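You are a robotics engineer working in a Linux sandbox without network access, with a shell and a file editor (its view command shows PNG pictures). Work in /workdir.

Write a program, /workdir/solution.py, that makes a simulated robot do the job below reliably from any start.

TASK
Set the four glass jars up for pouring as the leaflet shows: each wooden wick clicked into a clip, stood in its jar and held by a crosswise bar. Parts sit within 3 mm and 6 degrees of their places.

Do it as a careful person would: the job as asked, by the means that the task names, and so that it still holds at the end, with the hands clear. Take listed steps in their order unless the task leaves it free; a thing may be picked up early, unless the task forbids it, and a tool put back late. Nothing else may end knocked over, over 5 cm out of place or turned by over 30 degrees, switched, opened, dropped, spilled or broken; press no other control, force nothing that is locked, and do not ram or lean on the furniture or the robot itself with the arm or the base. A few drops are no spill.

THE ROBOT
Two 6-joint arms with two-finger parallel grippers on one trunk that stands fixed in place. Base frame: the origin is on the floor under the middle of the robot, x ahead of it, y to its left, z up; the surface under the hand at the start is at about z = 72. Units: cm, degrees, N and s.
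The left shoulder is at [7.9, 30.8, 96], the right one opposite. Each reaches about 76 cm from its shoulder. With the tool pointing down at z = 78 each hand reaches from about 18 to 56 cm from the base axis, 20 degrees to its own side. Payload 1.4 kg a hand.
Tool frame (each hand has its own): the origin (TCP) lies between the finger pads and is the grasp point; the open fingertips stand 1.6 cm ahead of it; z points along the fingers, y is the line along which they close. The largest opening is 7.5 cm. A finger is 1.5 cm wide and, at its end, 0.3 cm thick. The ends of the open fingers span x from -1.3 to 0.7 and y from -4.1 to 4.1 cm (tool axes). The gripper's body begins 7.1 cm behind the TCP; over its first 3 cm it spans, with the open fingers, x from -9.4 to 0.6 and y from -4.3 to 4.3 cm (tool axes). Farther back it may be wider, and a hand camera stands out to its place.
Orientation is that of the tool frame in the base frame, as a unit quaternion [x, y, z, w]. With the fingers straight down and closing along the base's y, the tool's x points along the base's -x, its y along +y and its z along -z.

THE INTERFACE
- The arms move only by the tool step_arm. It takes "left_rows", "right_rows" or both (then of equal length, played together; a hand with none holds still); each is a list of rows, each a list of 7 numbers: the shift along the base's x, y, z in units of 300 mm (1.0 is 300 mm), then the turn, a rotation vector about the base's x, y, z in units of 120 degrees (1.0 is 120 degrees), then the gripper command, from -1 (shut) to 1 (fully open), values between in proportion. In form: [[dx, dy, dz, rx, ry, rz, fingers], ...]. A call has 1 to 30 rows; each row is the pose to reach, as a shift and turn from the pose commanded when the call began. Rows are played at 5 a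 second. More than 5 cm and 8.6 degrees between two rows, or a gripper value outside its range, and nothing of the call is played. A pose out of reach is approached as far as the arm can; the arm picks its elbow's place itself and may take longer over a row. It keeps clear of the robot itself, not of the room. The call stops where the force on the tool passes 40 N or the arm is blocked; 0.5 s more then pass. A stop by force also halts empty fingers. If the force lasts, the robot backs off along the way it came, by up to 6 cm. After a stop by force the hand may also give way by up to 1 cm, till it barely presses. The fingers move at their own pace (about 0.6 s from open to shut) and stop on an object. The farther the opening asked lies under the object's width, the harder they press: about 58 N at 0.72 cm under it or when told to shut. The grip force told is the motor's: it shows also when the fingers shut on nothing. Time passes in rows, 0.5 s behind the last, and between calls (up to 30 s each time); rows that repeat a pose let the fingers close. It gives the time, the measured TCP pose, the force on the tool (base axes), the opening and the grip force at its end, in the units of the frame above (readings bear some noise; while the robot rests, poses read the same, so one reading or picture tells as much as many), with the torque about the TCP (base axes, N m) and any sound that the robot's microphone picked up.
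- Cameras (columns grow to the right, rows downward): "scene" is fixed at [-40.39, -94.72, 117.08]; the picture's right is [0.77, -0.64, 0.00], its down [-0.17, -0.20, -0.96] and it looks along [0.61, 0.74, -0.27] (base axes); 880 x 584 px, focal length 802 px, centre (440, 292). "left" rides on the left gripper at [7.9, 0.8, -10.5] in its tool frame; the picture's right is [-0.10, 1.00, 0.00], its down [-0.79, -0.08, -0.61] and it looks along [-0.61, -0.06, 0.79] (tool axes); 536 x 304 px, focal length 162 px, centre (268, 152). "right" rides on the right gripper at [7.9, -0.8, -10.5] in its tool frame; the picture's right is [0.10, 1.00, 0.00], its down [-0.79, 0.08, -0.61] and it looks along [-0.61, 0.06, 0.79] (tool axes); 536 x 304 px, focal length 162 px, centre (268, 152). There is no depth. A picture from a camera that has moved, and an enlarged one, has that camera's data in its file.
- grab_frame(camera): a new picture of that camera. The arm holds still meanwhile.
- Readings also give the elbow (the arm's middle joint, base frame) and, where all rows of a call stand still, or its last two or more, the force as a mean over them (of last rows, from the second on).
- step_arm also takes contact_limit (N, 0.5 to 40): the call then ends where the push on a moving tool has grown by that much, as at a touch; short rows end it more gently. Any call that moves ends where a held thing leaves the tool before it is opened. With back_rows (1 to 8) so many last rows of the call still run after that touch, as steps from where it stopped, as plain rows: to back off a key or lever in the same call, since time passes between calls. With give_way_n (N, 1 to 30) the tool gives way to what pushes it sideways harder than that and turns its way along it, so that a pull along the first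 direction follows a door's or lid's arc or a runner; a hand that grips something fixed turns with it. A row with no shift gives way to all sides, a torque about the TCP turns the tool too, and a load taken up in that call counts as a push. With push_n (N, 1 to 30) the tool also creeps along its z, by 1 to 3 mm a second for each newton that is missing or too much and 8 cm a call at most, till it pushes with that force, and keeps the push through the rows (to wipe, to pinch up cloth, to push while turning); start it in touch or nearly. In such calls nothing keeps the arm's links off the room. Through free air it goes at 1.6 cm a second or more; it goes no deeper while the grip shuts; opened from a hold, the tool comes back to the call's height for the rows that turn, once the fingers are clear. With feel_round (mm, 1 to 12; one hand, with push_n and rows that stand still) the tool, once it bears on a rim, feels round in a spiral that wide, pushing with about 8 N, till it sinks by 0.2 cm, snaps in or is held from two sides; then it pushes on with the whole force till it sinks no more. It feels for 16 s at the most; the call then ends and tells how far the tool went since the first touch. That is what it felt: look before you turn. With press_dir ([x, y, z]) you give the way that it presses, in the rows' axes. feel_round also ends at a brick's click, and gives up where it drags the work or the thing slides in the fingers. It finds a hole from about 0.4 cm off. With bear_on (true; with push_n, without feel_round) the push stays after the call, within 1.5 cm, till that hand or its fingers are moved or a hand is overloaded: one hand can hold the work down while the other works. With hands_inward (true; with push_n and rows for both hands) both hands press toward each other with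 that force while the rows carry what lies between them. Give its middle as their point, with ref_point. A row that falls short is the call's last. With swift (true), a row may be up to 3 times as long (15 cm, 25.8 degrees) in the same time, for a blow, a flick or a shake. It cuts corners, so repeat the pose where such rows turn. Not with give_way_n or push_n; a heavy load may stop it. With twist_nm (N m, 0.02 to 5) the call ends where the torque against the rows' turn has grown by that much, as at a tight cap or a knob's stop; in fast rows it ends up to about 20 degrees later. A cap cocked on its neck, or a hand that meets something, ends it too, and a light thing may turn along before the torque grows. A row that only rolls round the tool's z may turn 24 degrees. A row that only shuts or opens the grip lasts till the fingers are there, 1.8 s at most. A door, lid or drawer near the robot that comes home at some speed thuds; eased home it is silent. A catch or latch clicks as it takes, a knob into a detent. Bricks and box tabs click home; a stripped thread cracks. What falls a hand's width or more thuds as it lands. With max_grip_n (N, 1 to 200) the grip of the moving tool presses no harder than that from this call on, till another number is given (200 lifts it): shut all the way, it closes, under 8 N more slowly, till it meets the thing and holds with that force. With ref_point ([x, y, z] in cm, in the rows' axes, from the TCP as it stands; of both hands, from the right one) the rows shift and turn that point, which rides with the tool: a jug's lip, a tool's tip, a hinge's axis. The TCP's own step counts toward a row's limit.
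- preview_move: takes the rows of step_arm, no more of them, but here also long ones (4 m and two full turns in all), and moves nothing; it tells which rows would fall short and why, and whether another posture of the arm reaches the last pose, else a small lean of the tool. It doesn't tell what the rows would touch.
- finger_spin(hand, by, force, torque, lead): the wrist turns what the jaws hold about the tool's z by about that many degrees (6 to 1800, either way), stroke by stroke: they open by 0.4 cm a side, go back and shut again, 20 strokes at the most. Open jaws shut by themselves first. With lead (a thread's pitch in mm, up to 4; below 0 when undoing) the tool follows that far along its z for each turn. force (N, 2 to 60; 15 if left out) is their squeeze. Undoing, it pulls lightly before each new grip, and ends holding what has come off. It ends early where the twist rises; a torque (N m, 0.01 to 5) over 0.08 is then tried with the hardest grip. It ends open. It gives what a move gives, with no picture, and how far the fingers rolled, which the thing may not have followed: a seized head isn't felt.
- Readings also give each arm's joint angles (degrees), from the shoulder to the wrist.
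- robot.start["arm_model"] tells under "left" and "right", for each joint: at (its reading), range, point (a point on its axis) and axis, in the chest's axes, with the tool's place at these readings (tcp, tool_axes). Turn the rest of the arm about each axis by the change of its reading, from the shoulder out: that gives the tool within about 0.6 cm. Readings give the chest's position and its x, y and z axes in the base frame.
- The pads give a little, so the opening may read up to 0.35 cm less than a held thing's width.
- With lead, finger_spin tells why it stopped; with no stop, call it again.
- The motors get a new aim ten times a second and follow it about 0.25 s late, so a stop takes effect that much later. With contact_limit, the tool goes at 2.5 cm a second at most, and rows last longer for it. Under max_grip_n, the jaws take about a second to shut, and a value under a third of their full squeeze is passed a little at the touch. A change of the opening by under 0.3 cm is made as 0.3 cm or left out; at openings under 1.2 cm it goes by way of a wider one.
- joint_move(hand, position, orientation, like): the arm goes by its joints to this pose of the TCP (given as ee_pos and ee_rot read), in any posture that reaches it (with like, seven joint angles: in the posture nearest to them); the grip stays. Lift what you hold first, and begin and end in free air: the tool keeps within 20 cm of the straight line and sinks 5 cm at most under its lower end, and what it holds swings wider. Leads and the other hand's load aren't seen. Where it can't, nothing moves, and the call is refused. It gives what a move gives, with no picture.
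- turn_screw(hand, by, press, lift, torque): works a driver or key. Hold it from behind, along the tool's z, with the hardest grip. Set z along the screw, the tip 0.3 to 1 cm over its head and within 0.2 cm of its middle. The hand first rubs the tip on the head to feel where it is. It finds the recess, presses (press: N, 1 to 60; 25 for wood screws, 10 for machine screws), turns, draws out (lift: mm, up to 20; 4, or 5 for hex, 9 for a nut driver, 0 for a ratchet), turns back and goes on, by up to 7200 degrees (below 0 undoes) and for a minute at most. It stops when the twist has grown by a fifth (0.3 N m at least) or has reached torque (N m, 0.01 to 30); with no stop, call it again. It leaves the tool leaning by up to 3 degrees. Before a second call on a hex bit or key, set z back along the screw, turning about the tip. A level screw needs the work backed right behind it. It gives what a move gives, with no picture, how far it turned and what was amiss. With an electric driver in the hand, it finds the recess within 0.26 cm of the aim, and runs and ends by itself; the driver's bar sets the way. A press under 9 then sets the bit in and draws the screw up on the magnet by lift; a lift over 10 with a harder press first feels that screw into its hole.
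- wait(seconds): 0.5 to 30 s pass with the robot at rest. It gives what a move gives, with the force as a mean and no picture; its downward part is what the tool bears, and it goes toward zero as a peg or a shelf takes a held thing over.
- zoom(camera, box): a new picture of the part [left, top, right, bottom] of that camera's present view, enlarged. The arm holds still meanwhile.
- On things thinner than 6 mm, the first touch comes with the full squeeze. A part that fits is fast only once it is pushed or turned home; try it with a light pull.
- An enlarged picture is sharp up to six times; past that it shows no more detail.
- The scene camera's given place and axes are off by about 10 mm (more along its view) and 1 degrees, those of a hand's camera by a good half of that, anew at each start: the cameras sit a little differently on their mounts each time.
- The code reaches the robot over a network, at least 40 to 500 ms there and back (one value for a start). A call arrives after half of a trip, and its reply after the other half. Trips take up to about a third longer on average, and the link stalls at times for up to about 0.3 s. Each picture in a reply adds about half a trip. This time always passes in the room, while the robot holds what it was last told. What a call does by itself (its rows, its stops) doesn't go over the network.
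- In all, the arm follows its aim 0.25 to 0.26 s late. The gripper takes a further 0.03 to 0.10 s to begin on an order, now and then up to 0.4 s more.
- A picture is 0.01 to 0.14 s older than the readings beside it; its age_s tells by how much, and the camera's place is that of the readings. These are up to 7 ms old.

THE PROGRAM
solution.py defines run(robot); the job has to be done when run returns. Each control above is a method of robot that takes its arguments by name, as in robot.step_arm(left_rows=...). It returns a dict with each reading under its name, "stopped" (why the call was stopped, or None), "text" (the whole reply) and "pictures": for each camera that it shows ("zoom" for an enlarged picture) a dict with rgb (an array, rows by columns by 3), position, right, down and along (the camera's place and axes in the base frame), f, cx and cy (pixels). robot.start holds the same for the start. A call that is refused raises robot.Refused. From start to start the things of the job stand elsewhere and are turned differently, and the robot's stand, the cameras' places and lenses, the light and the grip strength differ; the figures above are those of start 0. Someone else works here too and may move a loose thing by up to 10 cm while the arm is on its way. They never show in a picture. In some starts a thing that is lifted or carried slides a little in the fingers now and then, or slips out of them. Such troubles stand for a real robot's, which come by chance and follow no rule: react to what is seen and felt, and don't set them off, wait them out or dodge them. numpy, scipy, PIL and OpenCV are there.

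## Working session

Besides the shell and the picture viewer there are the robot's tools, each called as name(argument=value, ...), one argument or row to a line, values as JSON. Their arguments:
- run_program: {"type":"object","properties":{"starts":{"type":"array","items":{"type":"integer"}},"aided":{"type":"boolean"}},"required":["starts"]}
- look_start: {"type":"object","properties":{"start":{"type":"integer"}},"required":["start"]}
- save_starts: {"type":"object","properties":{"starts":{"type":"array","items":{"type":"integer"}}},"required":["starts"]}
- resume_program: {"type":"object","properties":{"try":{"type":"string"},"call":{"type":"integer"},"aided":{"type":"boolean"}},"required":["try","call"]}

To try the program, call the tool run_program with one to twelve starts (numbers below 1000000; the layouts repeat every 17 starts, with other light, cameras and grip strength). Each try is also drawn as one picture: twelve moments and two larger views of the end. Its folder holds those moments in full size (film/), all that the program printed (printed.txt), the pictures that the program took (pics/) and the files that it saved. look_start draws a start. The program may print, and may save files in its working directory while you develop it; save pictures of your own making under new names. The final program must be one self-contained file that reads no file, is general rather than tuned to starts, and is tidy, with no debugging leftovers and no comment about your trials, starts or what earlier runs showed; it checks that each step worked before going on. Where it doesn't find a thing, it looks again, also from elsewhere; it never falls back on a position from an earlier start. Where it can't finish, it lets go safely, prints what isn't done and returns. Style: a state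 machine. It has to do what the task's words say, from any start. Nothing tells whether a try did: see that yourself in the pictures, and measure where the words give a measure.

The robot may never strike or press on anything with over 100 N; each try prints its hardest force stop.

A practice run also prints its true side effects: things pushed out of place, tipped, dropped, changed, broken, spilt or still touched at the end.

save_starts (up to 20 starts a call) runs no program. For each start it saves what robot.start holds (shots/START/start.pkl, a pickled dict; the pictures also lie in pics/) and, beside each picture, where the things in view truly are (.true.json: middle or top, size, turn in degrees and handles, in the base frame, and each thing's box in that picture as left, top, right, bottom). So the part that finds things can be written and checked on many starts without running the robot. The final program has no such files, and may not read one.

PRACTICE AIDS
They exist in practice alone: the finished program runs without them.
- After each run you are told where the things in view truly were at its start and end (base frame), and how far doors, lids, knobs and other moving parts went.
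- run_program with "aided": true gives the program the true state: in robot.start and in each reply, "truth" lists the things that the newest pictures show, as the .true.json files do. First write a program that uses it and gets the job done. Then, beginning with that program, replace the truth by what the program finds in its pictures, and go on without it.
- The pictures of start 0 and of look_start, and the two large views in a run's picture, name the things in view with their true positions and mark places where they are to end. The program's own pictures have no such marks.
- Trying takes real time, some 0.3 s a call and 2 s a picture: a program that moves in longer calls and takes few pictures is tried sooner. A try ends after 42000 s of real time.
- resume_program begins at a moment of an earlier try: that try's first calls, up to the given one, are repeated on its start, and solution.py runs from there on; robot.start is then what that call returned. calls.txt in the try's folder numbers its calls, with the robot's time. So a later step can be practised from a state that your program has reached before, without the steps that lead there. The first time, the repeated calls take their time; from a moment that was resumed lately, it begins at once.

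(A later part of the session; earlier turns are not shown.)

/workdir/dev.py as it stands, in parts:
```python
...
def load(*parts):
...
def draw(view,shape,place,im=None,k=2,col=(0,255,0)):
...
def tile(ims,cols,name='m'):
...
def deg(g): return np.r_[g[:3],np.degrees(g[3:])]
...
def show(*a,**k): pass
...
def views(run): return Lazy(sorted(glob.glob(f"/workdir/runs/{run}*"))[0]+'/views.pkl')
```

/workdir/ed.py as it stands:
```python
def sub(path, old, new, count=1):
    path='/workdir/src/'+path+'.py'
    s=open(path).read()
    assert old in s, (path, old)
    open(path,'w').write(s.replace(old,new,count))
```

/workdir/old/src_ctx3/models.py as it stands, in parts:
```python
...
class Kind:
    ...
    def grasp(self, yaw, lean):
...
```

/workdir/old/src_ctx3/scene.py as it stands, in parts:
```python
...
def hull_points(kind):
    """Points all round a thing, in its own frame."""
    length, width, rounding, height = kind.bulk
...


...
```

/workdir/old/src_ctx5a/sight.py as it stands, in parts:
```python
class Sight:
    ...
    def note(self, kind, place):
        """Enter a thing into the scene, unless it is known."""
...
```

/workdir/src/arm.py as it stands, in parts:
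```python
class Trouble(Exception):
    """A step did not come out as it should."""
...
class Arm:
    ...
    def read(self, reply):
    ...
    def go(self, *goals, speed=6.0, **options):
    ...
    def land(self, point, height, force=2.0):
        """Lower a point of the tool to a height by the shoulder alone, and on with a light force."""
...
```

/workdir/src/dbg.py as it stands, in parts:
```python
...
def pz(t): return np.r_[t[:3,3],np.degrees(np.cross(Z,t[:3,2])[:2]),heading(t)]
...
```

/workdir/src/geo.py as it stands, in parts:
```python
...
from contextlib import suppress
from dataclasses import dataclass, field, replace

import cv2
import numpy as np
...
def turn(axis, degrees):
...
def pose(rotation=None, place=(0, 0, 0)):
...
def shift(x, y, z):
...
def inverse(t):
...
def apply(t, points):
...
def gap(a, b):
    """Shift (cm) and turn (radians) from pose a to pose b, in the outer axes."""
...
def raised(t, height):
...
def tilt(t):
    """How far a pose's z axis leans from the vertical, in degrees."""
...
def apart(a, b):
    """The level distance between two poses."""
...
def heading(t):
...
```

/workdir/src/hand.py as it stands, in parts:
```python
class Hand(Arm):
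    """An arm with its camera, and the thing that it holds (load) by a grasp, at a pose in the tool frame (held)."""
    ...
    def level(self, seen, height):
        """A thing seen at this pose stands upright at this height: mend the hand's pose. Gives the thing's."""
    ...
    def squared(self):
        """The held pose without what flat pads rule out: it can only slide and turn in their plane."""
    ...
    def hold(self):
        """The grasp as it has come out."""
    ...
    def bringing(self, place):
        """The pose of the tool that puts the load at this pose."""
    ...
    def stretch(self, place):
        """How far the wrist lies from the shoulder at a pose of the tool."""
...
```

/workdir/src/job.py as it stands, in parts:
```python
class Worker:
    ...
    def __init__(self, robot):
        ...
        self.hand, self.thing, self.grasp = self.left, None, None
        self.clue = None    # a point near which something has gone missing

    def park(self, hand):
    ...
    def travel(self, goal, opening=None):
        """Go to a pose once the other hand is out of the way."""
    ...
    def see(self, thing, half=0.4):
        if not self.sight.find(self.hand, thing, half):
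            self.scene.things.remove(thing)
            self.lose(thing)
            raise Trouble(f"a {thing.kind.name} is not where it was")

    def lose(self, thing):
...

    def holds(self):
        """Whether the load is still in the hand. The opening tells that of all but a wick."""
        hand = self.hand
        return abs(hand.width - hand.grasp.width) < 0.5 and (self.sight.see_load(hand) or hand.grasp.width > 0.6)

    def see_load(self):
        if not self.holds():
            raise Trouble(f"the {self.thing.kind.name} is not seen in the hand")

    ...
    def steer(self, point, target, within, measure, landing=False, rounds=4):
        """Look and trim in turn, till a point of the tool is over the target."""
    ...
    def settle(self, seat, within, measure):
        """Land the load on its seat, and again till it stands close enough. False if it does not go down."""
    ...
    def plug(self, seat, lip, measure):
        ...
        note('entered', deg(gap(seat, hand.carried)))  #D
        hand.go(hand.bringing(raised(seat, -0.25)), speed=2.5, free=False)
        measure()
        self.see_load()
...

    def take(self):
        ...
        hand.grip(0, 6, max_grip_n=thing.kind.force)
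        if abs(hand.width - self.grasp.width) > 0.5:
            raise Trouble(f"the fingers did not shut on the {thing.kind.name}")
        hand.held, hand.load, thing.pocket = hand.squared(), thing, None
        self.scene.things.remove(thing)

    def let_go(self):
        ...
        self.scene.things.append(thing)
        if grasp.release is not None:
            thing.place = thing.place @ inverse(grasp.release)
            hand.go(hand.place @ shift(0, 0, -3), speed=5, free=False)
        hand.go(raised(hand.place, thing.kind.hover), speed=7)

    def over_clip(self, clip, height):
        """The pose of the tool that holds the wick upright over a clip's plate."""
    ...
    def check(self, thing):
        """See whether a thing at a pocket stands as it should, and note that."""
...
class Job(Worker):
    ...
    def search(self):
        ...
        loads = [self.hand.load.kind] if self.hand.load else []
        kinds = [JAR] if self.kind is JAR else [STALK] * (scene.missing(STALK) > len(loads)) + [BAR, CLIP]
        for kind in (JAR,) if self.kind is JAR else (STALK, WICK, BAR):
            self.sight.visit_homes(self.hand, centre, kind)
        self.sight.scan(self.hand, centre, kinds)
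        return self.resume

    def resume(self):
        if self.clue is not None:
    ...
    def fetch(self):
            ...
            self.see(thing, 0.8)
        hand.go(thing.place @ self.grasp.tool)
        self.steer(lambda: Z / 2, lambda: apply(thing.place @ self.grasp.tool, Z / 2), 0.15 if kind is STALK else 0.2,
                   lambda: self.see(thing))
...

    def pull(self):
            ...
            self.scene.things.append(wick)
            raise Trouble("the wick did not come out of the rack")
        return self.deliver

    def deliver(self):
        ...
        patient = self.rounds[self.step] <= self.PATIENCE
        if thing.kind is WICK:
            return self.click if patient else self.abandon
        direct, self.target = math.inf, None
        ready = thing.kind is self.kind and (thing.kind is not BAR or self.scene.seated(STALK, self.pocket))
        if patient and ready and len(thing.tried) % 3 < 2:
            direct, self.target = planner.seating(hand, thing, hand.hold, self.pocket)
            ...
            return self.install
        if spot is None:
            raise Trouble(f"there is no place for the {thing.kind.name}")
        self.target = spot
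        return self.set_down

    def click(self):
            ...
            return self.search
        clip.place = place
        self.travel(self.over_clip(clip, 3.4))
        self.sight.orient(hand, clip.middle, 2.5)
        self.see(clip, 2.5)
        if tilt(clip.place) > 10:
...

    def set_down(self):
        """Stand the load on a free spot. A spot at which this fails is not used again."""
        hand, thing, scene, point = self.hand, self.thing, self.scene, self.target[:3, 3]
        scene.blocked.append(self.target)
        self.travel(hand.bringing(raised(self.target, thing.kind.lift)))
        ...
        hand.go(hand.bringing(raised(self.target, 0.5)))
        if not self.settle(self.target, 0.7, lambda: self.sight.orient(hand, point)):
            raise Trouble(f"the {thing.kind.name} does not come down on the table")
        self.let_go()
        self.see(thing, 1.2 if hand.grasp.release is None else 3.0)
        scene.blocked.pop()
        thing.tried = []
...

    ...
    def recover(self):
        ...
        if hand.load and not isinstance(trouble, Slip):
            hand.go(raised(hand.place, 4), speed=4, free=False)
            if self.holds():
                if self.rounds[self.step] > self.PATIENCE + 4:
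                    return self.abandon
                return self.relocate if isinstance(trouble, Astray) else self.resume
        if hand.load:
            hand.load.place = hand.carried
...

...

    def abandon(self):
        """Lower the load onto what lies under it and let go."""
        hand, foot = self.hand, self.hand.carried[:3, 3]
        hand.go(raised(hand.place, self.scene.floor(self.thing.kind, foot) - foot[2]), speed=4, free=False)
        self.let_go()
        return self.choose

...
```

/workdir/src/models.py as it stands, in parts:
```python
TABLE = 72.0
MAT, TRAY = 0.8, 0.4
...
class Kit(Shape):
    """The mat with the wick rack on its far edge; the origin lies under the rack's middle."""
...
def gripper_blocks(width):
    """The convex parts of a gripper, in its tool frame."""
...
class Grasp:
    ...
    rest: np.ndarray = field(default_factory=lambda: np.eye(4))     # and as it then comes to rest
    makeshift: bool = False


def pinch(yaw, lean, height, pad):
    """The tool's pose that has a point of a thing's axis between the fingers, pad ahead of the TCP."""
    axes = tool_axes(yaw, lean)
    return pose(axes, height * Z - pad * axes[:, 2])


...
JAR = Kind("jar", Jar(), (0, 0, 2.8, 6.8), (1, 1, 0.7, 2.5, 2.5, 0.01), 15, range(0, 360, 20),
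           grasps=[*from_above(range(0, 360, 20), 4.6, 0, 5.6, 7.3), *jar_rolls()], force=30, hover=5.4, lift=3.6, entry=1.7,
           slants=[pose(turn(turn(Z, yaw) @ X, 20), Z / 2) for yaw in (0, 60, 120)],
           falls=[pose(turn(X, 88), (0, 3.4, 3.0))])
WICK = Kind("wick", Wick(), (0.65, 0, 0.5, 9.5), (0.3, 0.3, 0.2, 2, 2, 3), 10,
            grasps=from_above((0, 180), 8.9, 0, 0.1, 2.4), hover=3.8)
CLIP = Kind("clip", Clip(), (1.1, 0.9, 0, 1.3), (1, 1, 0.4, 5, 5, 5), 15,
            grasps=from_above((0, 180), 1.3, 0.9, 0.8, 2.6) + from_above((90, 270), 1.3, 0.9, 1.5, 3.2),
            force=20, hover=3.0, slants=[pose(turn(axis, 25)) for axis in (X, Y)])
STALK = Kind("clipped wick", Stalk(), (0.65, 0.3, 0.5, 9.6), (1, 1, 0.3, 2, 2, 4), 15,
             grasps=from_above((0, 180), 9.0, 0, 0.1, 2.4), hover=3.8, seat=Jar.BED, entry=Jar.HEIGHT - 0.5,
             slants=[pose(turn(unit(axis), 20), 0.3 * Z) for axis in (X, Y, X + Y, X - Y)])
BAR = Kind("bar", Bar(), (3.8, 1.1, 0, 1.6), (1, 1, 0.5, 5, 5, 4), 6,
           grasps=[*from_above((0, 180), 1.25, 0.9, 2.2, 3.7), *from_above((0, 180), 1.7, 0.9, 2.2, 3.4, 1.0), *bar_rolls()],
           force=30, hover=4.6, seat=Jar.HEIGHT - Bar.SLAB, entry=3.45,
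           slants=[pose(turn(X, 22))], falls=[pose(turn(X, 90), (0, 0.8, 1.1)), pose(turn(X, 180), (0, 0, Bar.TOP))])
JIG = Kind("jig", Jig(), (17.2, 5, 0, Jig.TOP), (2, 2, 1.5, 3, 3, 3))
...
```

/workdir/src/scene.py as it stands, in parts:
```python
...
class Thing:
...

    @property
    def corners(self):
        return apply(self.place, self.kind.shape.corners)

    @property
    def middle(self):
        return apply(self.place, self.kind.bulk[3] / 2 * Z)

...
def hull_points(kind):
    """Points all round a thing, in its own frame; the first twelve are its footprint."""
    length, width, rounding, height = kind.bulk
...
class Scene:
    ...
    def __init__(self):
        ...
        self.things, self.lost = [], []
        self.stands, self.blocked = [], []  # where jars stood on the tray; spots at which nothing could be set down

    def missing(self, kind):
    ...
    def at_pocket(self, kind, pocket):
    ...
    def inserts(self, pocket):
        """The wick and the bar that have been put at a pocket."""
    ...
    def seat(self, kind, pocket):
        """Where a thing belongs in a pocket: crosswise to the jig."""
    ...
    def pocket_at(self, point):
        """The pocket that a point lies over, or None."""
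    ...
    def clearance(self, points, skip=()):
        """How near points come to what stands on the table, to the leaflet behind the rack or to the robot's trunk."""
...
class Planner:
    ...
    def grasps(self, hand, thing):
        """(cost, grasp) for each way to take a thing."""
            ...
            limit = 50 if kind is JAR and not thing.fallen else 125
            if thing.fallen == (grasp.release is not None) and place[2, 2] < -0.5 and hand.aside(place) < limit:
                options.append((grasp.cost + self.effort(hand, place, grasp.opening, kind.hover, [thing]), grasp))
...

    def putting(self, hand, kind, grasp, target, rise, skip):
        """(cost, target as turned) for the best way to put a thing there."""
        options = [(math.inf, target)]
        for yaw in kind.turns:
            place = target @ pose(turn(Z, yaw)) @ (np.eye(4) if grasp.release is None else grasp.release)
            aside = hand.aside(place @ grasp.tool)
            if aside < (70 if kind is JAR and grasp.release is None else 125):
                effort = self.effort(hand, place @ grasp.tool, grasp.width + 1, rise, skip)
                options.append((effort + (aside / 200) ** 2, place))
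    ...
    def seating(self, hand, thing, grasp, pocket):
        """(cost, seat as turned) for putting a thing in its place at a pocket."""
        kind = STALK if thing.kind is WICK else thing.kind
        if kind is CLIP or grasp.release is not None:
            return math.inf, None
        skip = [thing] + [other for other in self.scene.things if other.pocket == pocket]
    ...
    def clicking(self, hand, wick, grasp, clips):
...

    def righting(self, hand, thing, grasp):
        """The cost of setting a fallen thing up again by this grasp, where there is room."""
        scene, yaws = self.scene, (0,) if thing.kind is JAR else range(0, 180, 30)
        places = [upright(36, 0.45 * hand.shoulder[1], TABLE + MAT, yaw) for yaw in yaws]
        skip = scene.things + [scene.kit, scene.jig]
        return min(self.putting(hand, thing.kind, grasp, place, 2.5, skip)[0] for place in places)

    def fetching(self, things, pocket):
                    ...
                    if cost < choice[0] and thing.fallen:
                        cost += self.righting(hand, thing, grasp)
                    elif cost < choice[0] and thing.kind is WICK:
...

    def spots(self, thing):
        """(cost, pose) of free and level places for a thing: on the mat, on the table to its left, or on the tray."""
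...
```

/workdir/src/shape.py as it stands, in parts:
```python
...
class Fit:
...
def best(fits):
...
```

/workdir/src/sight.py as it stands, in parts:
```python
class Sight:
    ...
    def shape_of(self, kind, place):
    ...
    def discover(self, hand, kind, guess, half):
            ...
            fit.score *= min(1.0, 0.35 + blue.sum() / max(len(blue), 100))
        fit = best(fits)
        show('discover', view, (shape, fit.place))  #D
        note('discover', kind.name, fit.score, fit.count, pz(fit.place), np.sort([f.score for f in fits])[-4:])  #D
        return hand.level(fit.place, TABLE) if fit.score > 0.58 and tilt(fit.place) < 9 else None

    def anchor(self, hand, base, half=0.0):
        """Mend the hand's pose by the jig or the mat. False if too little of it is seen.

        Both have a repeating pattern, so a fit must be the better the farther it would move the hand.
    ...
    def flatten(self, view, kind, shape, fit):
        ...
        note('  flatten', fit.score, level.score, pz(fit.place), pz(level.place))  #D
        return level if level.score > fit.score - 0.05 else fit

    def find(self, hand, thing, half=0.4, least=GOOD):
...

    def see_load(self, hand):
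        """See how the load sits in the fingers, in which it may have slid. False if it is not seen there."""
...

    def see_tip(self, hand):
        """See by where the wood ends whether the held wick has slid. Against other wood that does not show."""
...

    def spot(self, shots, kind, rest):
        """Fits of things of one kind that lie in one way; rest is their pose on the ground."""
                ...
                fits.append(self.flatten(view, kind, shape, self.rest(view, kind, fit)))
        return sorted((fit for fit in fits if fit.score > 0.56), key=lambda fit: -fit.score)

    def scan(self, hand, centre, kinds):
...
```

View /workdir/v/m.jpg

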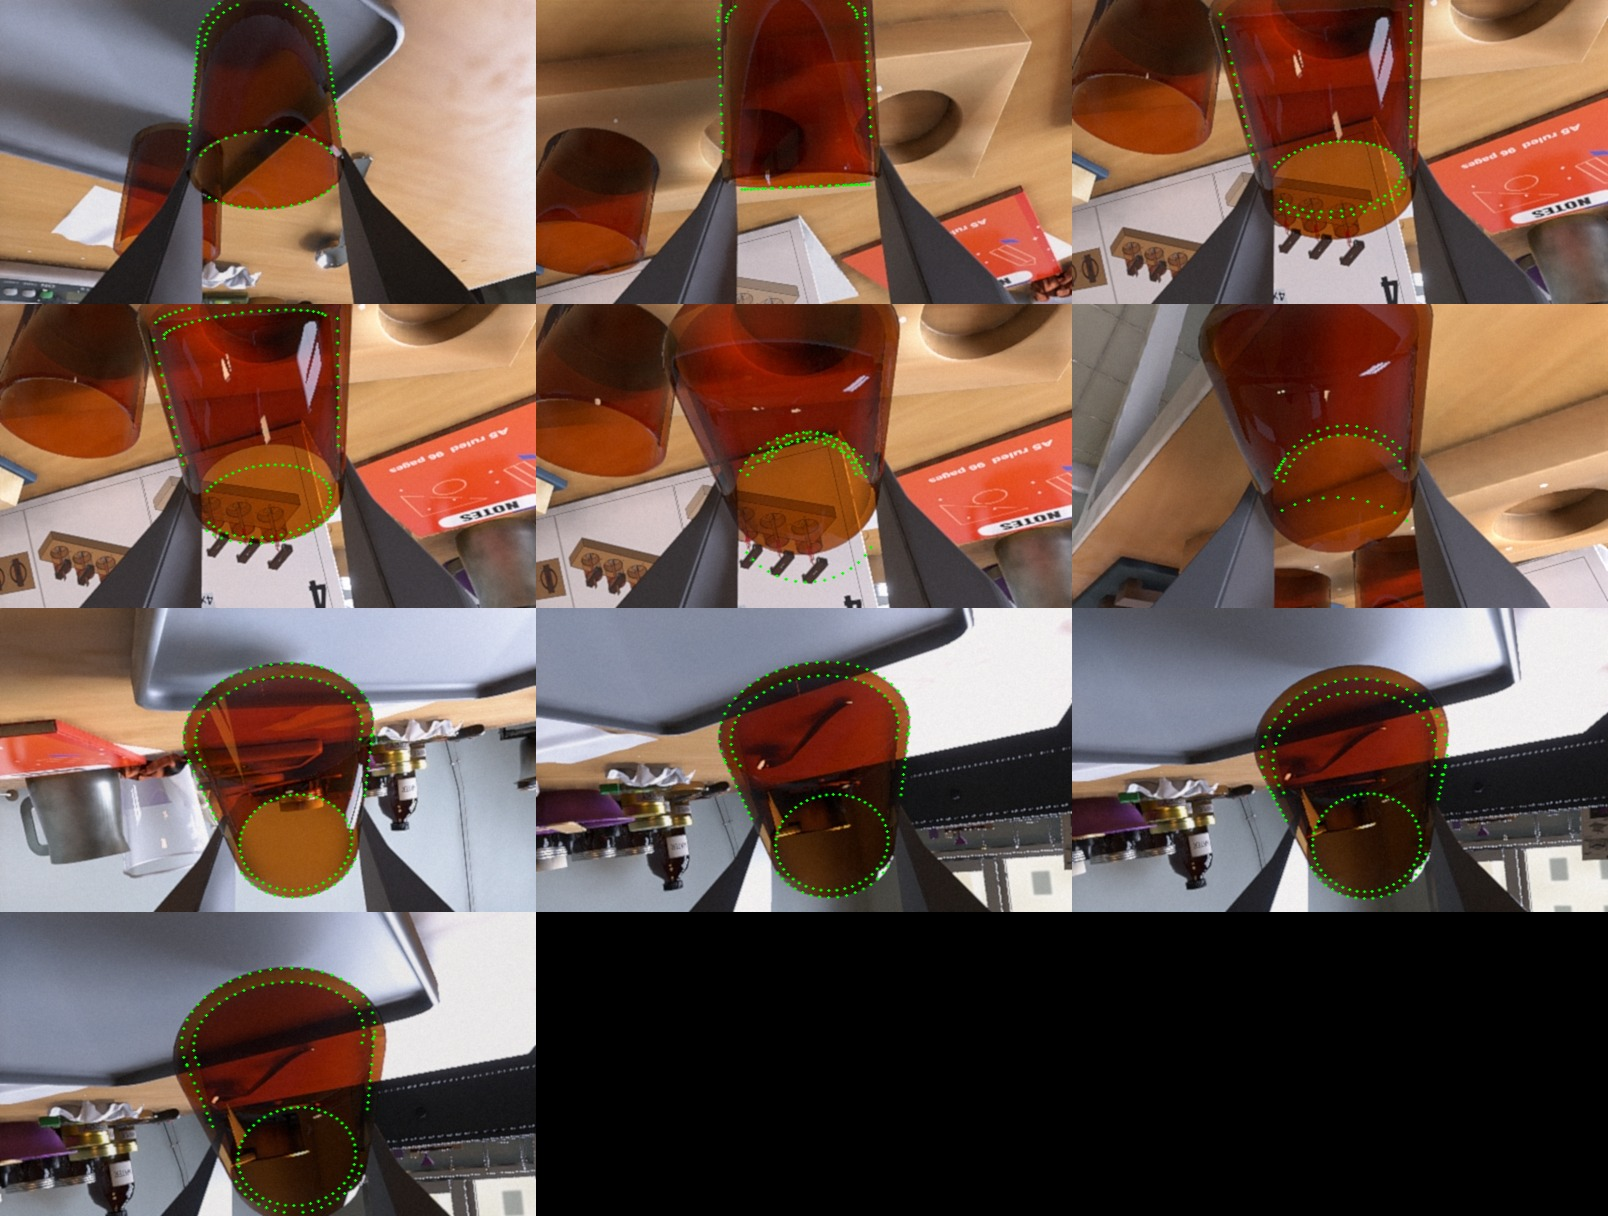

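```bash
cd /workdir && cat > t_load.py <<'EOF'
from dev import *
import time,re
V=views('030_start47'); ims=[]
st=pickle.load(open('shots/13/start.pkl','rb'))
class Rb: start=st
H=Hand(Rb,'left')
print([(n,V[n][1],round(V[n][0].f)) for n in list(range(60,90))+list(range(130,156))])
for n,m in ((63,62),(65,62),(69,62),(72,62),(77,62),(83,62),(86,62),(135,134),(141,134),(145,134),(150,134),(153,134)):
    view,name,items=V[n]; v0,_,it0=V[m]
    tool=view.eye@inverse(H.mount); place=view.eye@inverse(v0.eye)@it0[0][1]
    view.hidden[:]=0
    for b in gripper_blocks(5.5): view.hide(apply(tool,b),0.3)
    spread=(0.4,0.15,0.4,1.5,3,1.5); shape=JAR.shape
    t=time.time()
    pivots=[tool@pose(turn(Y,a))@inverse(tool) for a in range(-72,73,8)]
    guesses=[p@raised(place,-d) for p in pivots for d in (-2,-1,0,1,2,3,4)]
    wide=(1,0.15,1,1.5,8,1.5)
    rough=sorted((track([view],shape,g,wide,(12,6),None,tool) for g in guesses),key=lambda x:-x.score)[:10]
    fits=[track([view],shape,f.place,wide,(10,6,3,2),None,tool) for f in rough]
    f=best(fits)
    print(n,name,round(view.f),'%.1fs'%(time.time()-t),[round(float(x.score),2) for x in fits],deg(gap(inverse(tool)@place,inverse(tool)@f.place)))
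    ims.append(draw(view,shape,f.place,k=1))
tile(ims,3)
EOF
python3 t_load.py
```

```text
[(60, 'find jar', 459), (61, 'find jar', 431), (62, 'load', 403), (63, 'anchor', 254), (64, 'load', 406), (65, 'anchor', 214), (66, 'anchor', 203), (67, 'anchor', 200), (68, 'anchor', 197), (69, 'anchor', 189), (70, 'load', 402), (71, 'load', 402), (72, 'anchor', 215), (73, 'load', 402), (74, 'anchor', 199), (75, 'anchor', 190), (76, 'anchor', 195), (77, 'anchor', 182), (78, 'load', 401), (79, 'load', 401), (80, 'load', 401), (81, 'anchor', 260), (82, 'load', 403), (83, 'anchor', 253), (84, 'anchor', 252), (85, 'load', 403), (86, 'anchor', 251), (87, 'anchor', 251), (88, 'load', 388), (89, 'find jar', 406), (130, 'find jar', 401), (131, 'load', 391), (132, 'anchor', 162), (133, 'anchor', 162), (134, 'load', 361), (135, 'anchor', 162), (136, 'anchor', 162), (137, 'anchor', 162), (138, 'anchor', 974), (139, 'load', 360), (140, 'load', 361), (141, 'load', 361), (142, 'anchor', 974), (143, 'anchor', 162), (144, 'load', 362), (145, 'anchor', 162), (146, 'anchor', 162), (147, 'anchor', 162), (148, 'anchor', 974), (149, 'load', 361), (150, 'anchor', 162), (151, 'anchor', 162), (152, 'anchor', 162), (153, 'anchor', 162), (154, 'load', 395), (155, 'find jar', 413)]
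63 anchor 254 0.8s [0.5, 0.54, 0.5, 0.54, 0.53, 0.5, 0.59, 0.44, 0.37, 0.37] [ 2.68 -0.    1.81 -0.87 23.27  0.86]
65 anchor 214 0.8s [0.68, 0.68, 0.55, 0.49, 0.49, 0.5, 0.49, 0.46, 0.49, 0.49] [ 5.08 -0.03 -3.12  0.14 65.63 -0.26]
69 anchor 189 0.8s [0.65, 0.65, 0.5, 0.43, 0.43, 0.43, 0.49, 0.5, 0.41, 0.41] [ 5.06 -0.03 -3.67  0.12 70.51 -0.17]
72 anchor 215 0.8s [0.68, 0.68, 0.45, 0.47, 0.44, 0.47, 0.35, 0.43, 0.42, 0.42] [ 5.07 -0.03 -3.71  0.21 70.78 -0.25]
77 anchor 182 0.7s [0.65, 0.41, 0.49, 0.41, 0.39, 0.37, 0.43, 0.39, 0.33, 0.45] [ 4.73 -0.03 -5.38  0.15 85.58 -0.16]
83 anchor 253 0.8s [0.66, 0.38, 0.42, 0.41, 0.39, 0.41, 0.4, 0.4, 0.37, 0.34] [ 4.86 -0.03 -5.01  0.19 82.01 -0.41]
86 anchor 251 0.8s [0.65, 0.4, 0.4, 0.39, 0.41, 0.38, 0.39, 0.43, 0.42, 0.36] [ 4.86 -0.03 -5.    0.19 81.89 -0.44]
135 anchor 162 0.9s [0.65, 0.66, 0.67, 0.67, 0.66, 0.53, 0.52, 0.53, 0.43, 0.53] [-0.12  0.31 -1.92 -0.05 19.17  2.6 ]
141 load 361 0.9s [0.71, 0.38, 0.44, 0.38, 0.35, 0.44, 0.7, 0.36, 0.36, 0.35] [-0.24  0.43 -2.6   0.2  24.34  3.9 ]
145 anchor 162 0.9s [0.52, 0.59, 0.6, 0.59, 0.53, 0.53, 0.49, 0.53, 0.4, 0.36] [-0.31  0.41 -2.6  -0.03 24.97  3.  ]
150 anchor 162 0.8s [0.54, 0.55, 0.56, 0.62, 0.55, 0.55, 0.54, 0.52, 0.43, 0.42] [-0.4   0.4  -2.82 -0.04 26.78  2.55]
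153 anchor 162 0.9s [0.57, 0.57, 0.57, 0.57, 0.57, 0.57, 0.52, 0.57, 0.58, 0.41] [-0.4   0.19 -2.38 -0.02 23.59  0.47]
```

View /workdir/v/m.jpg

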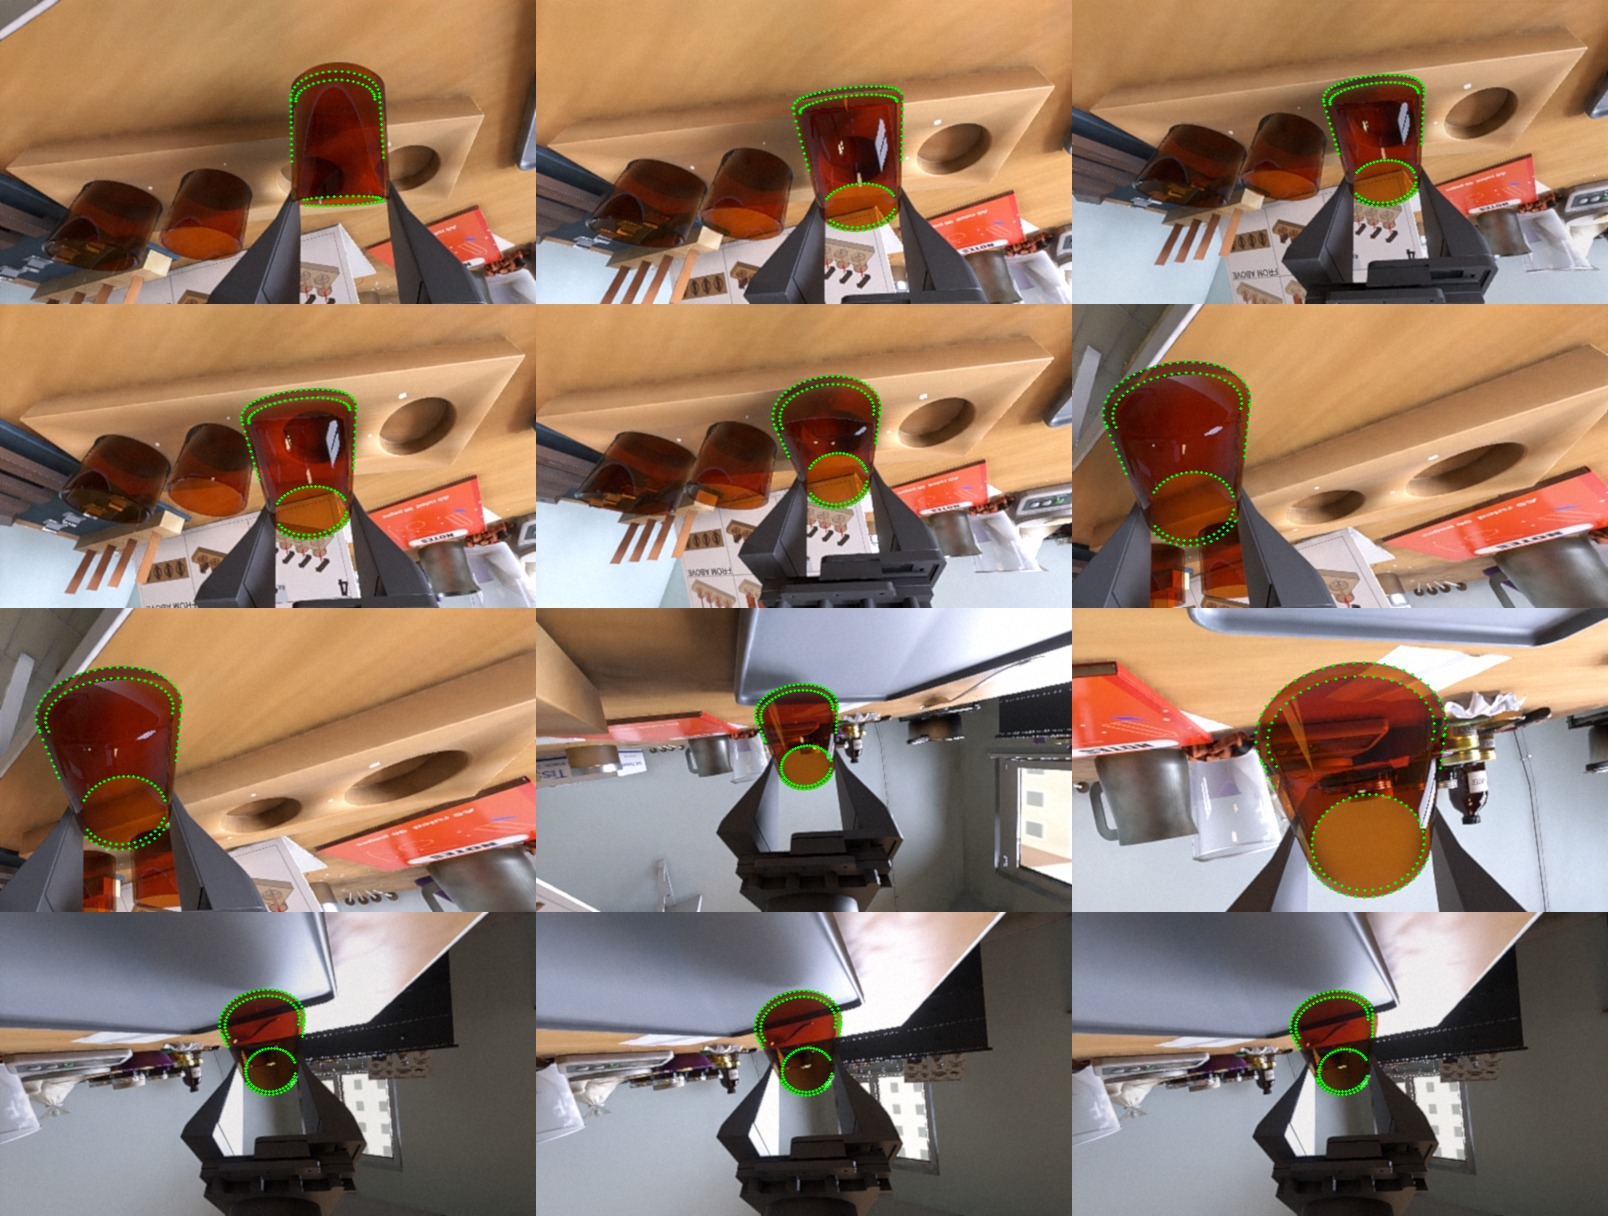

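```bash
cd /workdir && cat > e1.py <<'EOF'
from ed import sub
# ---- models
sub('models','''    makeshift: bool = False

''','''    makeshift: bool = False

    @property
    def lays(self):
        """Whether it leaves the thing lying."""
        return tilt(self.rest) > 45

''')
sub('models','''           slants=[pose(turn(X, 22))], falls''','''           slants=[pose(turn(X, 22)), pose(turn(Y, 7))], falls''')
sub('geo','from dataclasses import dataclass, field, replace\n','from dataclasses import dataclass, field, replace\nfrom functools import lru_cache\n')
# ---- scene
sub('scene','''        self.stands, self.blocked = [], []  # where jars stood on the tray; spots at which nothing could be set down
''','''        self.stands = []    # where jars stood on the tray
        self.blocked = []   # spots at which nothing could be set down
        self.voids = []     # points at which a close look did not bear a thing out
''')
sub('scene','thing.fallen == (grasp.release is not None) and','thing.fallen == grasp.makeshift and')
sub('scene','''        for yaw in kind.turns:
            place = target @ pose(turn(Z, yaw)) @ (np.eye(4) if grasp.release is None else grasp.release)
            aside = hand.aside(place @ grasp.tool)
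            if aside < (70 if kind is JAR and grasp.release is None else 125):
''','''        for place in self.releases(kind, grasp, target):
            aside = hand.aside(place @ grasp.tool)
            if aside < (70 if kind is JAR and not grasp.makeshift else 125):
''')
sub('scene','''    def putting(self, hand''','''    @staticmethod
    def releases(kind, grasp, target):
        """The poses in which a thing can be let go so that it takes up the same room."""
        return [target @ pose(turn(Z, yaw)) @ grasp.release for yaw in ((0, 180) if grasp.lays else kind.turns)]

    def putting(self, hand''')
sub('scene','if kind is CLIP or grasp.release is not None:\n            return math.inf, None','if kind is CLIP or grasp.makeshift:\n            return math.inf, None')
sub('scene','''    def righting(self, hand, thing, grasp):
        """The cost of setting a fallen thing up again by this grasp, where there is room."""
        scene, yaws = self.scene, (0,) if thing.kind is JAR else range(0, 180, 30)
        places = [upright(36, 0.45 * hand.shoulder[1], TABLE + MAT, yaw) for yaw in yaws]
        skip = scene.things + [scene.kit, scene.jig]
        return min(self.putting(hand, thing.kind, grasp, place, 2.5, skip)[0] for place in places)
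''','''    @lru_cache(maxsize=None)
    def righting(self, hand, kind, grasp):
        """The cost of setting a fallen thing up again by this grasp, where there is room."""
        places = [upright(36, 0.45 * hand.shoulder[1], TABLE + MAT, yaw) for yaw in self.yaws(kind, grasp)]
        skip = self.scene.things + [self.scene.kit, self.scene.jig]
        return min(self.putting(hand, kind, grasp, place, 2.5, skip)[0] for place in places) + 2 * self.RELAY * grasp.lays
''')
sub('scene','cost += self.righting(hand, thing, grasp)','cost += self.righting(hand, thing.kind, grasp)')
s=open('src/scene.py').read()
i=s.index('    def spots(self, thing):')
s=s[:i]+'''    @staticmethod
    def yaws(kind, grasp):
        """The ways in which a spot may be turned."""
        return (0,) if kind is JAR and not grasp.lays else range(0, 180, 30)

    def spots(self, thing, grasp):
        """(cost, pose) of free and level places for a thing: on the mat, on the table to its left, or on the tray."""
        scene, kind, least = self.scene, thing.kind, {BAR: 1.2, JAR: 1.5}.get(thing.kind, 0.9)
        outline = np.unique((apply(grasp.rest, [*hull_points(kind), np.zeros(3)]) * (1, 1, 0)).round(2), axis=0)
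        places = list(scene.stands) if kind is JAR and not grasp.makeshift else []
        for x, y in np.mgrid[Kit.NEAR:-4:1.5, -8:47:1.5].reshape(2, -1).T:
            for local in (upright(x, y, 0, yaw) for yaw in self.yaws(kind, grasp)):
                low, high = apply(local, outline).min(0), apply(local, outline).max(0)
                inset = scene.inset(apply(scene.kit.place @ local, outline))
                on_mat = inset.min() > (1.8 if kind is CLIP else 0.5)
                on_table = inset.max() < -0.9 and low[0] > Kit.NEAR - 1.5 and high[1] < 48
                if on_mat or on_table and kind is not CLIP:
                    places.append(raised(scene.kit.place @ local, MAT * on_mat))
        for place in places:
            room = scene.clearance(apply(place, outline), [thing])
            if room > least and all(apart(place, other) > 2.5 for other in scene.blocked):
                yield 0.5 * max(least + 1.5 - room, 0) + 0.3 * (scene.inset(place[:3, 3]) < 0), place

    def onward(self, hand, thing, pocket):
        """The cost of a hand's next step with a thing that has been set down."""
        if thing.kind is CLIP:
            return min(self.clicking(hand, None, grasp, [thing])[0] + grasp.cost for grasp in WICK.grasps[1:5])
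        options = self.grasps(hand, thing)
        if thing.fallen:
            return min([cost + self.righting(hand, thing.kind, grasp) for cost, grasp in options] + [50])
        return min([cost + min(self.seating(hand, thing, grasp, pocket)[0], 8) for cost, grasp in options[:3]] + [50])

    def relaying(self, hand, thing, grasp, pocket):
        """(cost, pose) for the best place to set a thing down so that its next step is easy."""
        kind = thing.kind
        goal = self.scene.kit.place if kind is CLIP else self.scene.seat(JAR, pocket)
        nearest = min(self.hands, key=lambda other: np.linalg.norm(goal[:3, 3] - other.shoulder))
        other = next(other for other in self.hands if other is not hand)
        taker = hand if grasp.lays else nearest if kind is CLIP or grasp.makeshift else other
        takes = [grasp.rest @ way.tool for way in (WICK if kind is CLIP else kind).grasps
                 if way.makeshift == grasp.lays and not way.lays and way.cost < 0.3]

        def guess(spot):
            put = min(hand.stretch(place @ grasp.tool) for place in self.releases(kind, grasp, spot[1]))
            take = min(taker.stretch(spot[1] @ take) for take in takes if take[2, 2] < 0)
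            return spot[0] + (max(put - 47, 0) ** 2 + max(take - 47, 0) ** 2) / 10

        choice = (math.inf, None)
        for rank, (cost, spot) in enumerate(sorted(self.spots(thing, grasp), key=guess)):
            if rank > 15 and choice[0] < self.RELAY or rank > 150 and choice[0] < 50:
                break
            effort, place = self.putting(hand, kind, grasp, spot, 2.5, [thing])
            if cost + effort < choice[0]:
                cost += effort + self.onward(taker, Thing(kind, spot @ grasp.rest), pocket)
                choice = min(choice, (cost, place), key=lambda option: option[0])
        return choice
'''
open('src/scene.py','w').write(s)
sub('scene','"""Points all round a thing, in its own frame; the first twelve are its footprint."""','"""Points all round a thing, in its own frame."""')
# ---- sight
sub('sight','''        fit = best(fits)
        show('discover', view, (shape, fit.place))  #D
        note('discover', kind.name, fit.score, fit.count, pz(fit.place), np.sort([f.score for f in fits])[-4:])  #D
''','''        fit = best(fits)
        show('discover', view, (shape, fit.place))  #D
        note('discover', kind.name, fit.score, fit.count, pz(fit.place), np.sort([f.score for f in fits])[-4:])  #D
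        if 0.42 < fit.score < 0.64:
            view = self.look(hand, apply(fit.place, shape.corners), 3)
            fit = locate(view, shape, upright(*fit.place[:2, 3], TABLE, heading(fit.place)), (3, 3, 1.5, 4, 4, 5), 3, (-4, 0, 4))
            show('discover', view, (shape, fit.place)); note('discover close', fit.score, pz(fit.place))  #D
''')
sub('sight','''        return level if level.score > fit.score - 0.05 else fit
''','''        return Fit(level.place, max(level.score, fit.score)) if level.score > fit.score - 0.05 else fit
''')
s=open('src/sight.py').read()
i=s.index('    def see_load(self, hand):'); j=s.index('    def see_tip(')
s=s[:i]+'''    def fit_load(self, hand, place, square):
        """Fit the load near a pose, and if that fits badly, as slid from the pose square."""
        kind = hand.load.kind
        corners, edge_on = apply(place, kind.shape.corners), kind in (WICK, STALK)
        view, shape = hand.look(np.vstack([corners, corners - Z]), 1.0), self.shape_of(kind, place)
        spread = (0.15, 0.1, 0.15, 0.7, 1.0, 0.7) if edge_on else (0.4, 0.15, 0.4, 1.5, 3, 1.5)
        fit = track([view], shape, square, spread, (10, 6, 3, 2), place, hand.place)
        if fit.score < 0.62 and kind is not WICK:
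            slides = [shift(x, 0, z) for x in (-0.5, 0.5) for z in (-0.5, 0, 0.5, 1)]
            slides += [pose(turn(Y, angle)) for angle in (-12, -8, -4, 4, 8, 12)]
            guesses = [raised(square, -drop) for drop in (-0.5, 0.5, 1, 1.5, 2, 2.5)]
            guesses += [] if edge_on else [hand.place @ slide @ inverse(hand.place) @ square for slide in slides]
            other = best(track([view], shape, guess, spread, (10, 6, 3, 2), None, hand.place) for guess in guesses)
            fit = other if other.score > fit.score + 0.05 else fit
        show('load', view, (shape, fit.place))  #D
        return fit

    def see_load(self, hand):
        """See how the load sits in the fingers. A jar may have slid far and swung round. False if it is not seen."""
        kind, square = hand.load.kind, hand.place @ hand.squared()
        fit = self.fit_load(hand, hand.carried, square)
        if fit.score < 0.55 and kind is JAR:
            view, tips, spread = hand.look(), hand.place @ shift(0, 0, 0.8), (1, 0.15, 1, 1.5, 8, 1.5)
            guesses = [tips @ pose(turn(Y, angle)) @ inverse(tips) @ raised(square, -drop)
                       for angle in range(-80, 81, 8) for drop in range(-2, 5)]
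            rough = best(track([view], kind.shape, guess, spread, (12, 6, 3, 2), None, hand.place) for guess in guesses)
            show('load wide', view, (kind.shape, rough.place)); note('load wide', fit.score, rough.score)  #D
            fit = best([fit, self.fit_load(hand, rough.place, rough.place)])
        note('load', kind.name, fit.score, fit.count, deg(gap(hand.carried, fit.place)), 'in hand', deg(gap(inverse(hand.grasp.tool), inverse(hand.place) @ fit.place)), 'width', hand.width)  #D
        seen = fit.score > (0.5 if kind is JAR else 0.45)
        if seen:
            hand.held = inverse(hand.place) @ fit.place
        return seen

'''+s[j:]
open('src/sight.py','w').write(s)
sub('sight','''        return sorted((fit for fit in fits if fit.score > 0.56), key=lambda fit: -fit.score)
''','''        return sorted((fit for fit in fits if fit.score > 0.56 + self.doubt(kind, fit.place)), key=lambda fit: -fit.score)
''')
sub('sight','''    def spot(self, shots, kind, rest):''','''    def doubt(self, kind, place):
        """How much better than otherwise a fit must be, because a thing is unlikely to lie so."""
        scene, thing = self.scene, Thing(kind, place)
        afloat = abs(thing.corners[:, 2].min() - scene.floor(kind, thing.middle)) > 1.6
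        outside = not Kit.NEAR - 3 < apply(inverse(scene.kit.place), thing.middle)[0] < (12 if kind is JAR else 4)
        return 0.06 * (afloat + 2 * outside + sum(np.linalg.norm(thing.middle - void) < 1.5 for void in scene.voids))

    def spot(self, shots, kind, rest):''')
# ---- job
sub('job','''        self.clue = None    # a point near which something has gone missing
''','''        self.origin = None  # the pose of the tool at which its load can be put back
        self.clue = None    # a point near which something has gone missing
''')
sub('job','''            self.scene.things.remove(thing)
            self.lose(thing)
''','''            self.scene.things.remove(thing)
            self.scene.voids.append(thing.middle)
            self.lose(thing)
''')
sub('job','''    def holds(self):
        """Whether the load is still in the hand. The opening tells that of all but a wick."""
        hand = self.hand
        return abs(hand.width - hand.grasp.width) < 0.5 and (self.sight.see_load(hand) or hand.grasp.width > 0.6)

    def see_load(self):
        if not self.holds():
''','''    def see_load(self):
        if not (self.hand.gripping and self.sight.see_load(self.hand)):
''')
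sub('job','''        hand.go(hand.bringing(raised(seat, -0.25)), speed=2.5, free=False)
''','''        if hand.carried[2, 3] > seat[2, 3] + 0.2:
            hand.go(hand.bringing(raised(seat, -0.22)), speed=2.5, free=False)
''')
sub('job','''        if abs(hand.width - self.grasp.width) > 0.5:
            raise Trouble(f"the fingers did not shut on the {thing.kind.name}")
        hand.held, hand.load, thing.pocket = hand.squared(), thing, None
''','''        if not hand.gripping:
            raise Trouble(f"the fingers did not shut on the {thing.kind.name}")
        hand.held, hand.load, thing.pocket, self.origin = hand.squared(), thing, None, hand.place
''')
sub('job','''        if grasp.release is not None:
            thing.place = thing.place @ inverse(grasp.release)
            hand.go''','''        if grasp.makeshift:
            hand.go''')
sub('job','''        kinds = [JAR] if self.kind is JAR else [STALK] * (scene.missing(STALK) > len(loads)) + [BAR, CLIP]
        for kind in (JAR,) if self.kind is JAR else (STALK, WICK, BAR):
            self.sight.visit_homes(self.hand, centre, kind)
        self.sight.scan(self.hand, centre, kinds)
''','''        for kind in (JAR,) if self.kind is JAR else (STALK, WICK, BAR):
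            self.sight.visit_homes(self.hand, centre, kind)
        held = {STALK, WICK, CLIP} if STALK in loads else {STALK, WICK} if WICK in loads else set(loads)
        missing = [kind for kind in (STALK, BAR, CLIP) if scene.missing(kind) > (kind in held)]
        self.sight.scan(self.hand, centre, [JAR] if self.kind is JAR else missing or [BAR, CLIP])
''')
sub('job','''        hand.go(thing.place @ self.grasp.tool)
        self.steer(lambda: Z / 2''','''        goal = thing.place @ self.grasp.tool
        hand.go(goal)
        if hand.place[2, 3] > goal[2, 3] + 0.35:
            hand.land(np.zeros(3), goal[2, 3], 0)
        self.steer(lambda: Z / 2''')
sub('job','''            raise Trouble("the wick did not come out of the rack")
''','''            raise Trouble("the wick did not come out of the rack")
        self.origin = shift(-3.5, 0, 0) @ self.origin
''')
sub('job','''        if thing.kind is WICK:
            return self.click if patient else self.abandon
''','''        if thing.kind is WICK:
            return self.click if patient else self.put_back
        if thing.kind is JAR and np.linalg.norm(gap(hand.grasp.tool, hand.hold.tool) / np.repeat([1.8, 0.3], 3)) > 1:
            return self.put_back
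''')
sub('job','''        if spot is None:
            raise Trouble(f"there is no place for the {thing.kind.name}")
        self.target = spot
''','''        if spot is None:
            thing.tried.append(self.grasp)
            return self.put_back
        self.target = spot
''')
sub('job','''        clip.place = place
        self.travel(self.over_clip(clip, 3.4))
''','''        clip.place = place
        self.origin = self.over_clip(clip, 0)
        self.travel(self.over_clip(clip, 3.4))
''')
sub('job','''        if not self.settle(self.target, 0.7, lambda: self.sight.orient(hand, point)):
            raise Trouble(f"the {thing.kind.name} does not come down on the table")
        self.let_go()
        self.see(thing, 1.2 if hand.grasp.release is None else 3.0)
''','''        if grasp.makeshift:
            hand.land(self.foot(), point[2] - 0.3)
        elif not self.settle(self.target, 0.7, lambda: self.sight.orient(hand, point)):
            raise Trouble(f"the {thing.kind.name} does not come down on the table")
        self.let_go()
        if grasp.makeshift:
            thing.place = thing.place @ inverse(grasp.release) @ grasp.rest
        else:
            self.see(thing, 1.2)
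''')
sub('job','''        hand, thing, scene, point = self.hand, self.thing, self.scene, self.target[:3, 3]
''','''        hand, thing, grasp, scene, point = self.hand, self.thing, self.hand.grasp, self.scene, self.target[:3, 3]
''')
sub('job','''            hand.go(raised(hand.place, 4), speed=4, free=False)
            if self.holds():
                if self.rounds[self.step] > self.PATIENCE + 4:
                    return self.abandon
                return self.relocate if isinstance(trouble, Astray) else self.resume
''','''            hand.go(raised(hand.place, np.clip(TABLE + 13 - hand.carried[2, 3], 0.5, 4)), speed=4, free=False)
            seen = hand.gripping and self.sight.see_load(hand)
            if seen and self.rounds[self.step] <= self.PATIENCE + 4:
                return self.relocate if isinstance(trouble, Astray) else self.resume
            if seen or hand.gripping and hand.grasp.width > 0.6:
                return self.put_back
''')
sub('job','''    def abandon(self):
        """Lower the load onto what lies under it and let go."""
        hand, foot = self.hand, self.hand.carried[:3, 3]
        hand.go(raised(hand.place, self.scene.floor(self.thing.kind, foot) - foot[2]), speed=4, free=False)
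        self.let_go()
''','''    def put_back(self):
        """Lower the load where it came from, however it now sits in the fingers, and let go."""
        hand, kind = self.hand, self.thing.kind
        corners = apply(self.origin @ hand.held, kind.shape.corners)
        low = corners[corners[:, 2].argmin()]
        floor = max(self.scene.floor(kind, low), TABLE + TRAY * (kind is JAR))
        goal = raised(self.origin, floor - low[2])
        self.travel(raised(goal, kind.lift))
        hand.go(raised(goal, 0.4), speed=4, free=False)
        hand.land(np.zeros(3), goal[2, 3] - 0.2)
        self.let_go()
        self.thing.pocket = self.scene.pocket_at(self.thing.middle)
''')
sub('hand','''    @property
    def carried(self):''','''    @property
    def gripping(self):
        """Whether the fingers stand as far apart as they do on the load."""
        return abs(self.width - self.grasp.width) < 0.5

    @property
    def carried(self):''')
EOF
python3 e1.py && grep -n "holds\|abandon\|release is" src/*.py plan_test.py
```

```text
src/hand.py:4:    """An arm with its camera, and the thing that it holds (load) by a grasp, at a pose in the tool frame (held)."""
src/hand.py:15:        """A picture, enlarged so that it just holds the points, without the gripper and the bodies to hide."""
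src/job.py:142:        """The pose of the tool that holds the wick upright over a clip's plate."""
src/job.py:493:        """See that the thing sits at its place, and that a bar holds its wick."""
src/job.py:516:        """After trouble: see what the hand still holds, and get it clear."""
src/models.py:156:    """A clipped wick under the bar that holds it."""
plan_test.py:43:                if g.release is not None: s+='ROLL q%s'%np.degrees(h.solve(p@g.tool)[0]).round(); p=p@inverse(g.release)
```

```bash
cd /workdir && python3 - <<'EOF'
from ed import sub
sub('job','''        low = corners[corners[:, 2].argmin()]
        floor = max(self.scene.floor(kind, low), TABLE + TRAY * (kind is JAR))
        goal = raised(self.origin, floor - low[2])
''','''        floor = max(self.scene.floor(kind, corners.mean(0)), TABLE + TRAY * (kind is JAR))
        goal = raised(self.origin, floor - corners[:, 2].min())
''')
sub('job','''                things = [thing for thing in things if not self.check(thing)]
        return things
''','''                things = [thing for thing in things if not self.check(thing)]
        if things and not self.check(self.scene.at_pocket(JAR, things[0].pocket)):
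            for thing in self.scene.inserts(things[0].pocket):
                thing.done = False
        return things
''')
EOF
sed -i "s/if g.release is not None: s+='ROLL q%s'%np.degrees(h.solve(p@g.tool)\[0\]).round(); p=p@inverse(g.release)/if g.makeshift: s+='ROLL q%s'%np.degrees(h.solve(p@g.tool)[0]).round(); p=p@inverse(g.release)@g.rest/" plan_test.py
grep -n "RESULT\|TROUBLE\|== \|find clipped" runs/030_start54/dbg.txt | awk -F'[][ ]' '$2>270 && $2<330' | cut -c1-170 | head -70
```

```text
803:[271 c530] == deliver 641.0
806:[272 c531] == install 641.0
811:[274 c534] find clipped wick 0.65 292 [-0.01  0.01  0.   -0.05  0.09  0.01] at [37.42 24.77 73.55  0.29  0.16 -1.79]
812:[274 c534] RESULT clipped wick 0 [0.05 0.03 0.  ] 0.33 -0.12 True
834:[280 c550] TROUBLE the left arm stopped in row 5 (left hand): the force on the tool passed its limit at 40 N (the readings are from after the stop); the commanded pos
835:[280 c550] == recover 668.1
840:[281 c553] == resume 671.7
841:[281 c553] == deliver 671.7
844:[282 c554] == install 671.7
850:[284 c557] find clipped wick 0.28 288 [-0.08  0.2  -0.   -0.15 -0.21  3.15] at [37.34 24.97 73.55  0.13 -0.04  1.37]
851:[284 c557] RESULT clipped wick 0 [0.05 0.03 0.  ] 0.33 -0.12 False
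857:[286 c560] find clipped wick 0.25 267 [-0.12  0.24 -0.   -0.08 -0.23  3.34] at [37.29 25.01 73.55  0.2  -0.06  1.55]
858:[286 c560] RESULT clipped wick 0 [0.05 0.03 0.  ] 0.33 -0.12 False
859:[286 c560] TROUBLE the wick does not stand ready for its bar
860:[286 c560] == recover 677.2
865:[287 c563] == resume 681.7
866:[287 c563] == deliver 681.7
870:[288 c564] == set_down 681.7
891:[294 c576] == choose 703.9
893:[294 c576] == fetch 703.9
899:[296 c579] find clipped wick 0.39 298 [ 0.17  1.24 -0.   -0.65 -0.19  4.06] at [37.58 26.01 73.55 -0.36 -0.03  2.28]
900:[296 c579] TROUBLE a clipped wick is not where it was
901:[296 c579] == recover 709.3
906:[296 c582] == resume 715.1
907:[296 c582] == search 715.1
913:[298 c585] find clipped wick 0.41 298 [ 0.11  1.22 -0.    0.05  0.02  2.43] at [37.48 25.97 73.55  0.05  0.02  0.76]
934:[306 c590] == resume 717.1
935:[306 c590] == choose 717.1
936:[306 c590] == search 717.1
959:[314 c598] == resume 745.2
960:[314 c598] == choose 745.2
961:[314 c598] == search 745.2
981:[322 c606] == resume 761.7
982:[322 c606] == choose 761.7
983:[322 c606] == search 761.7
```

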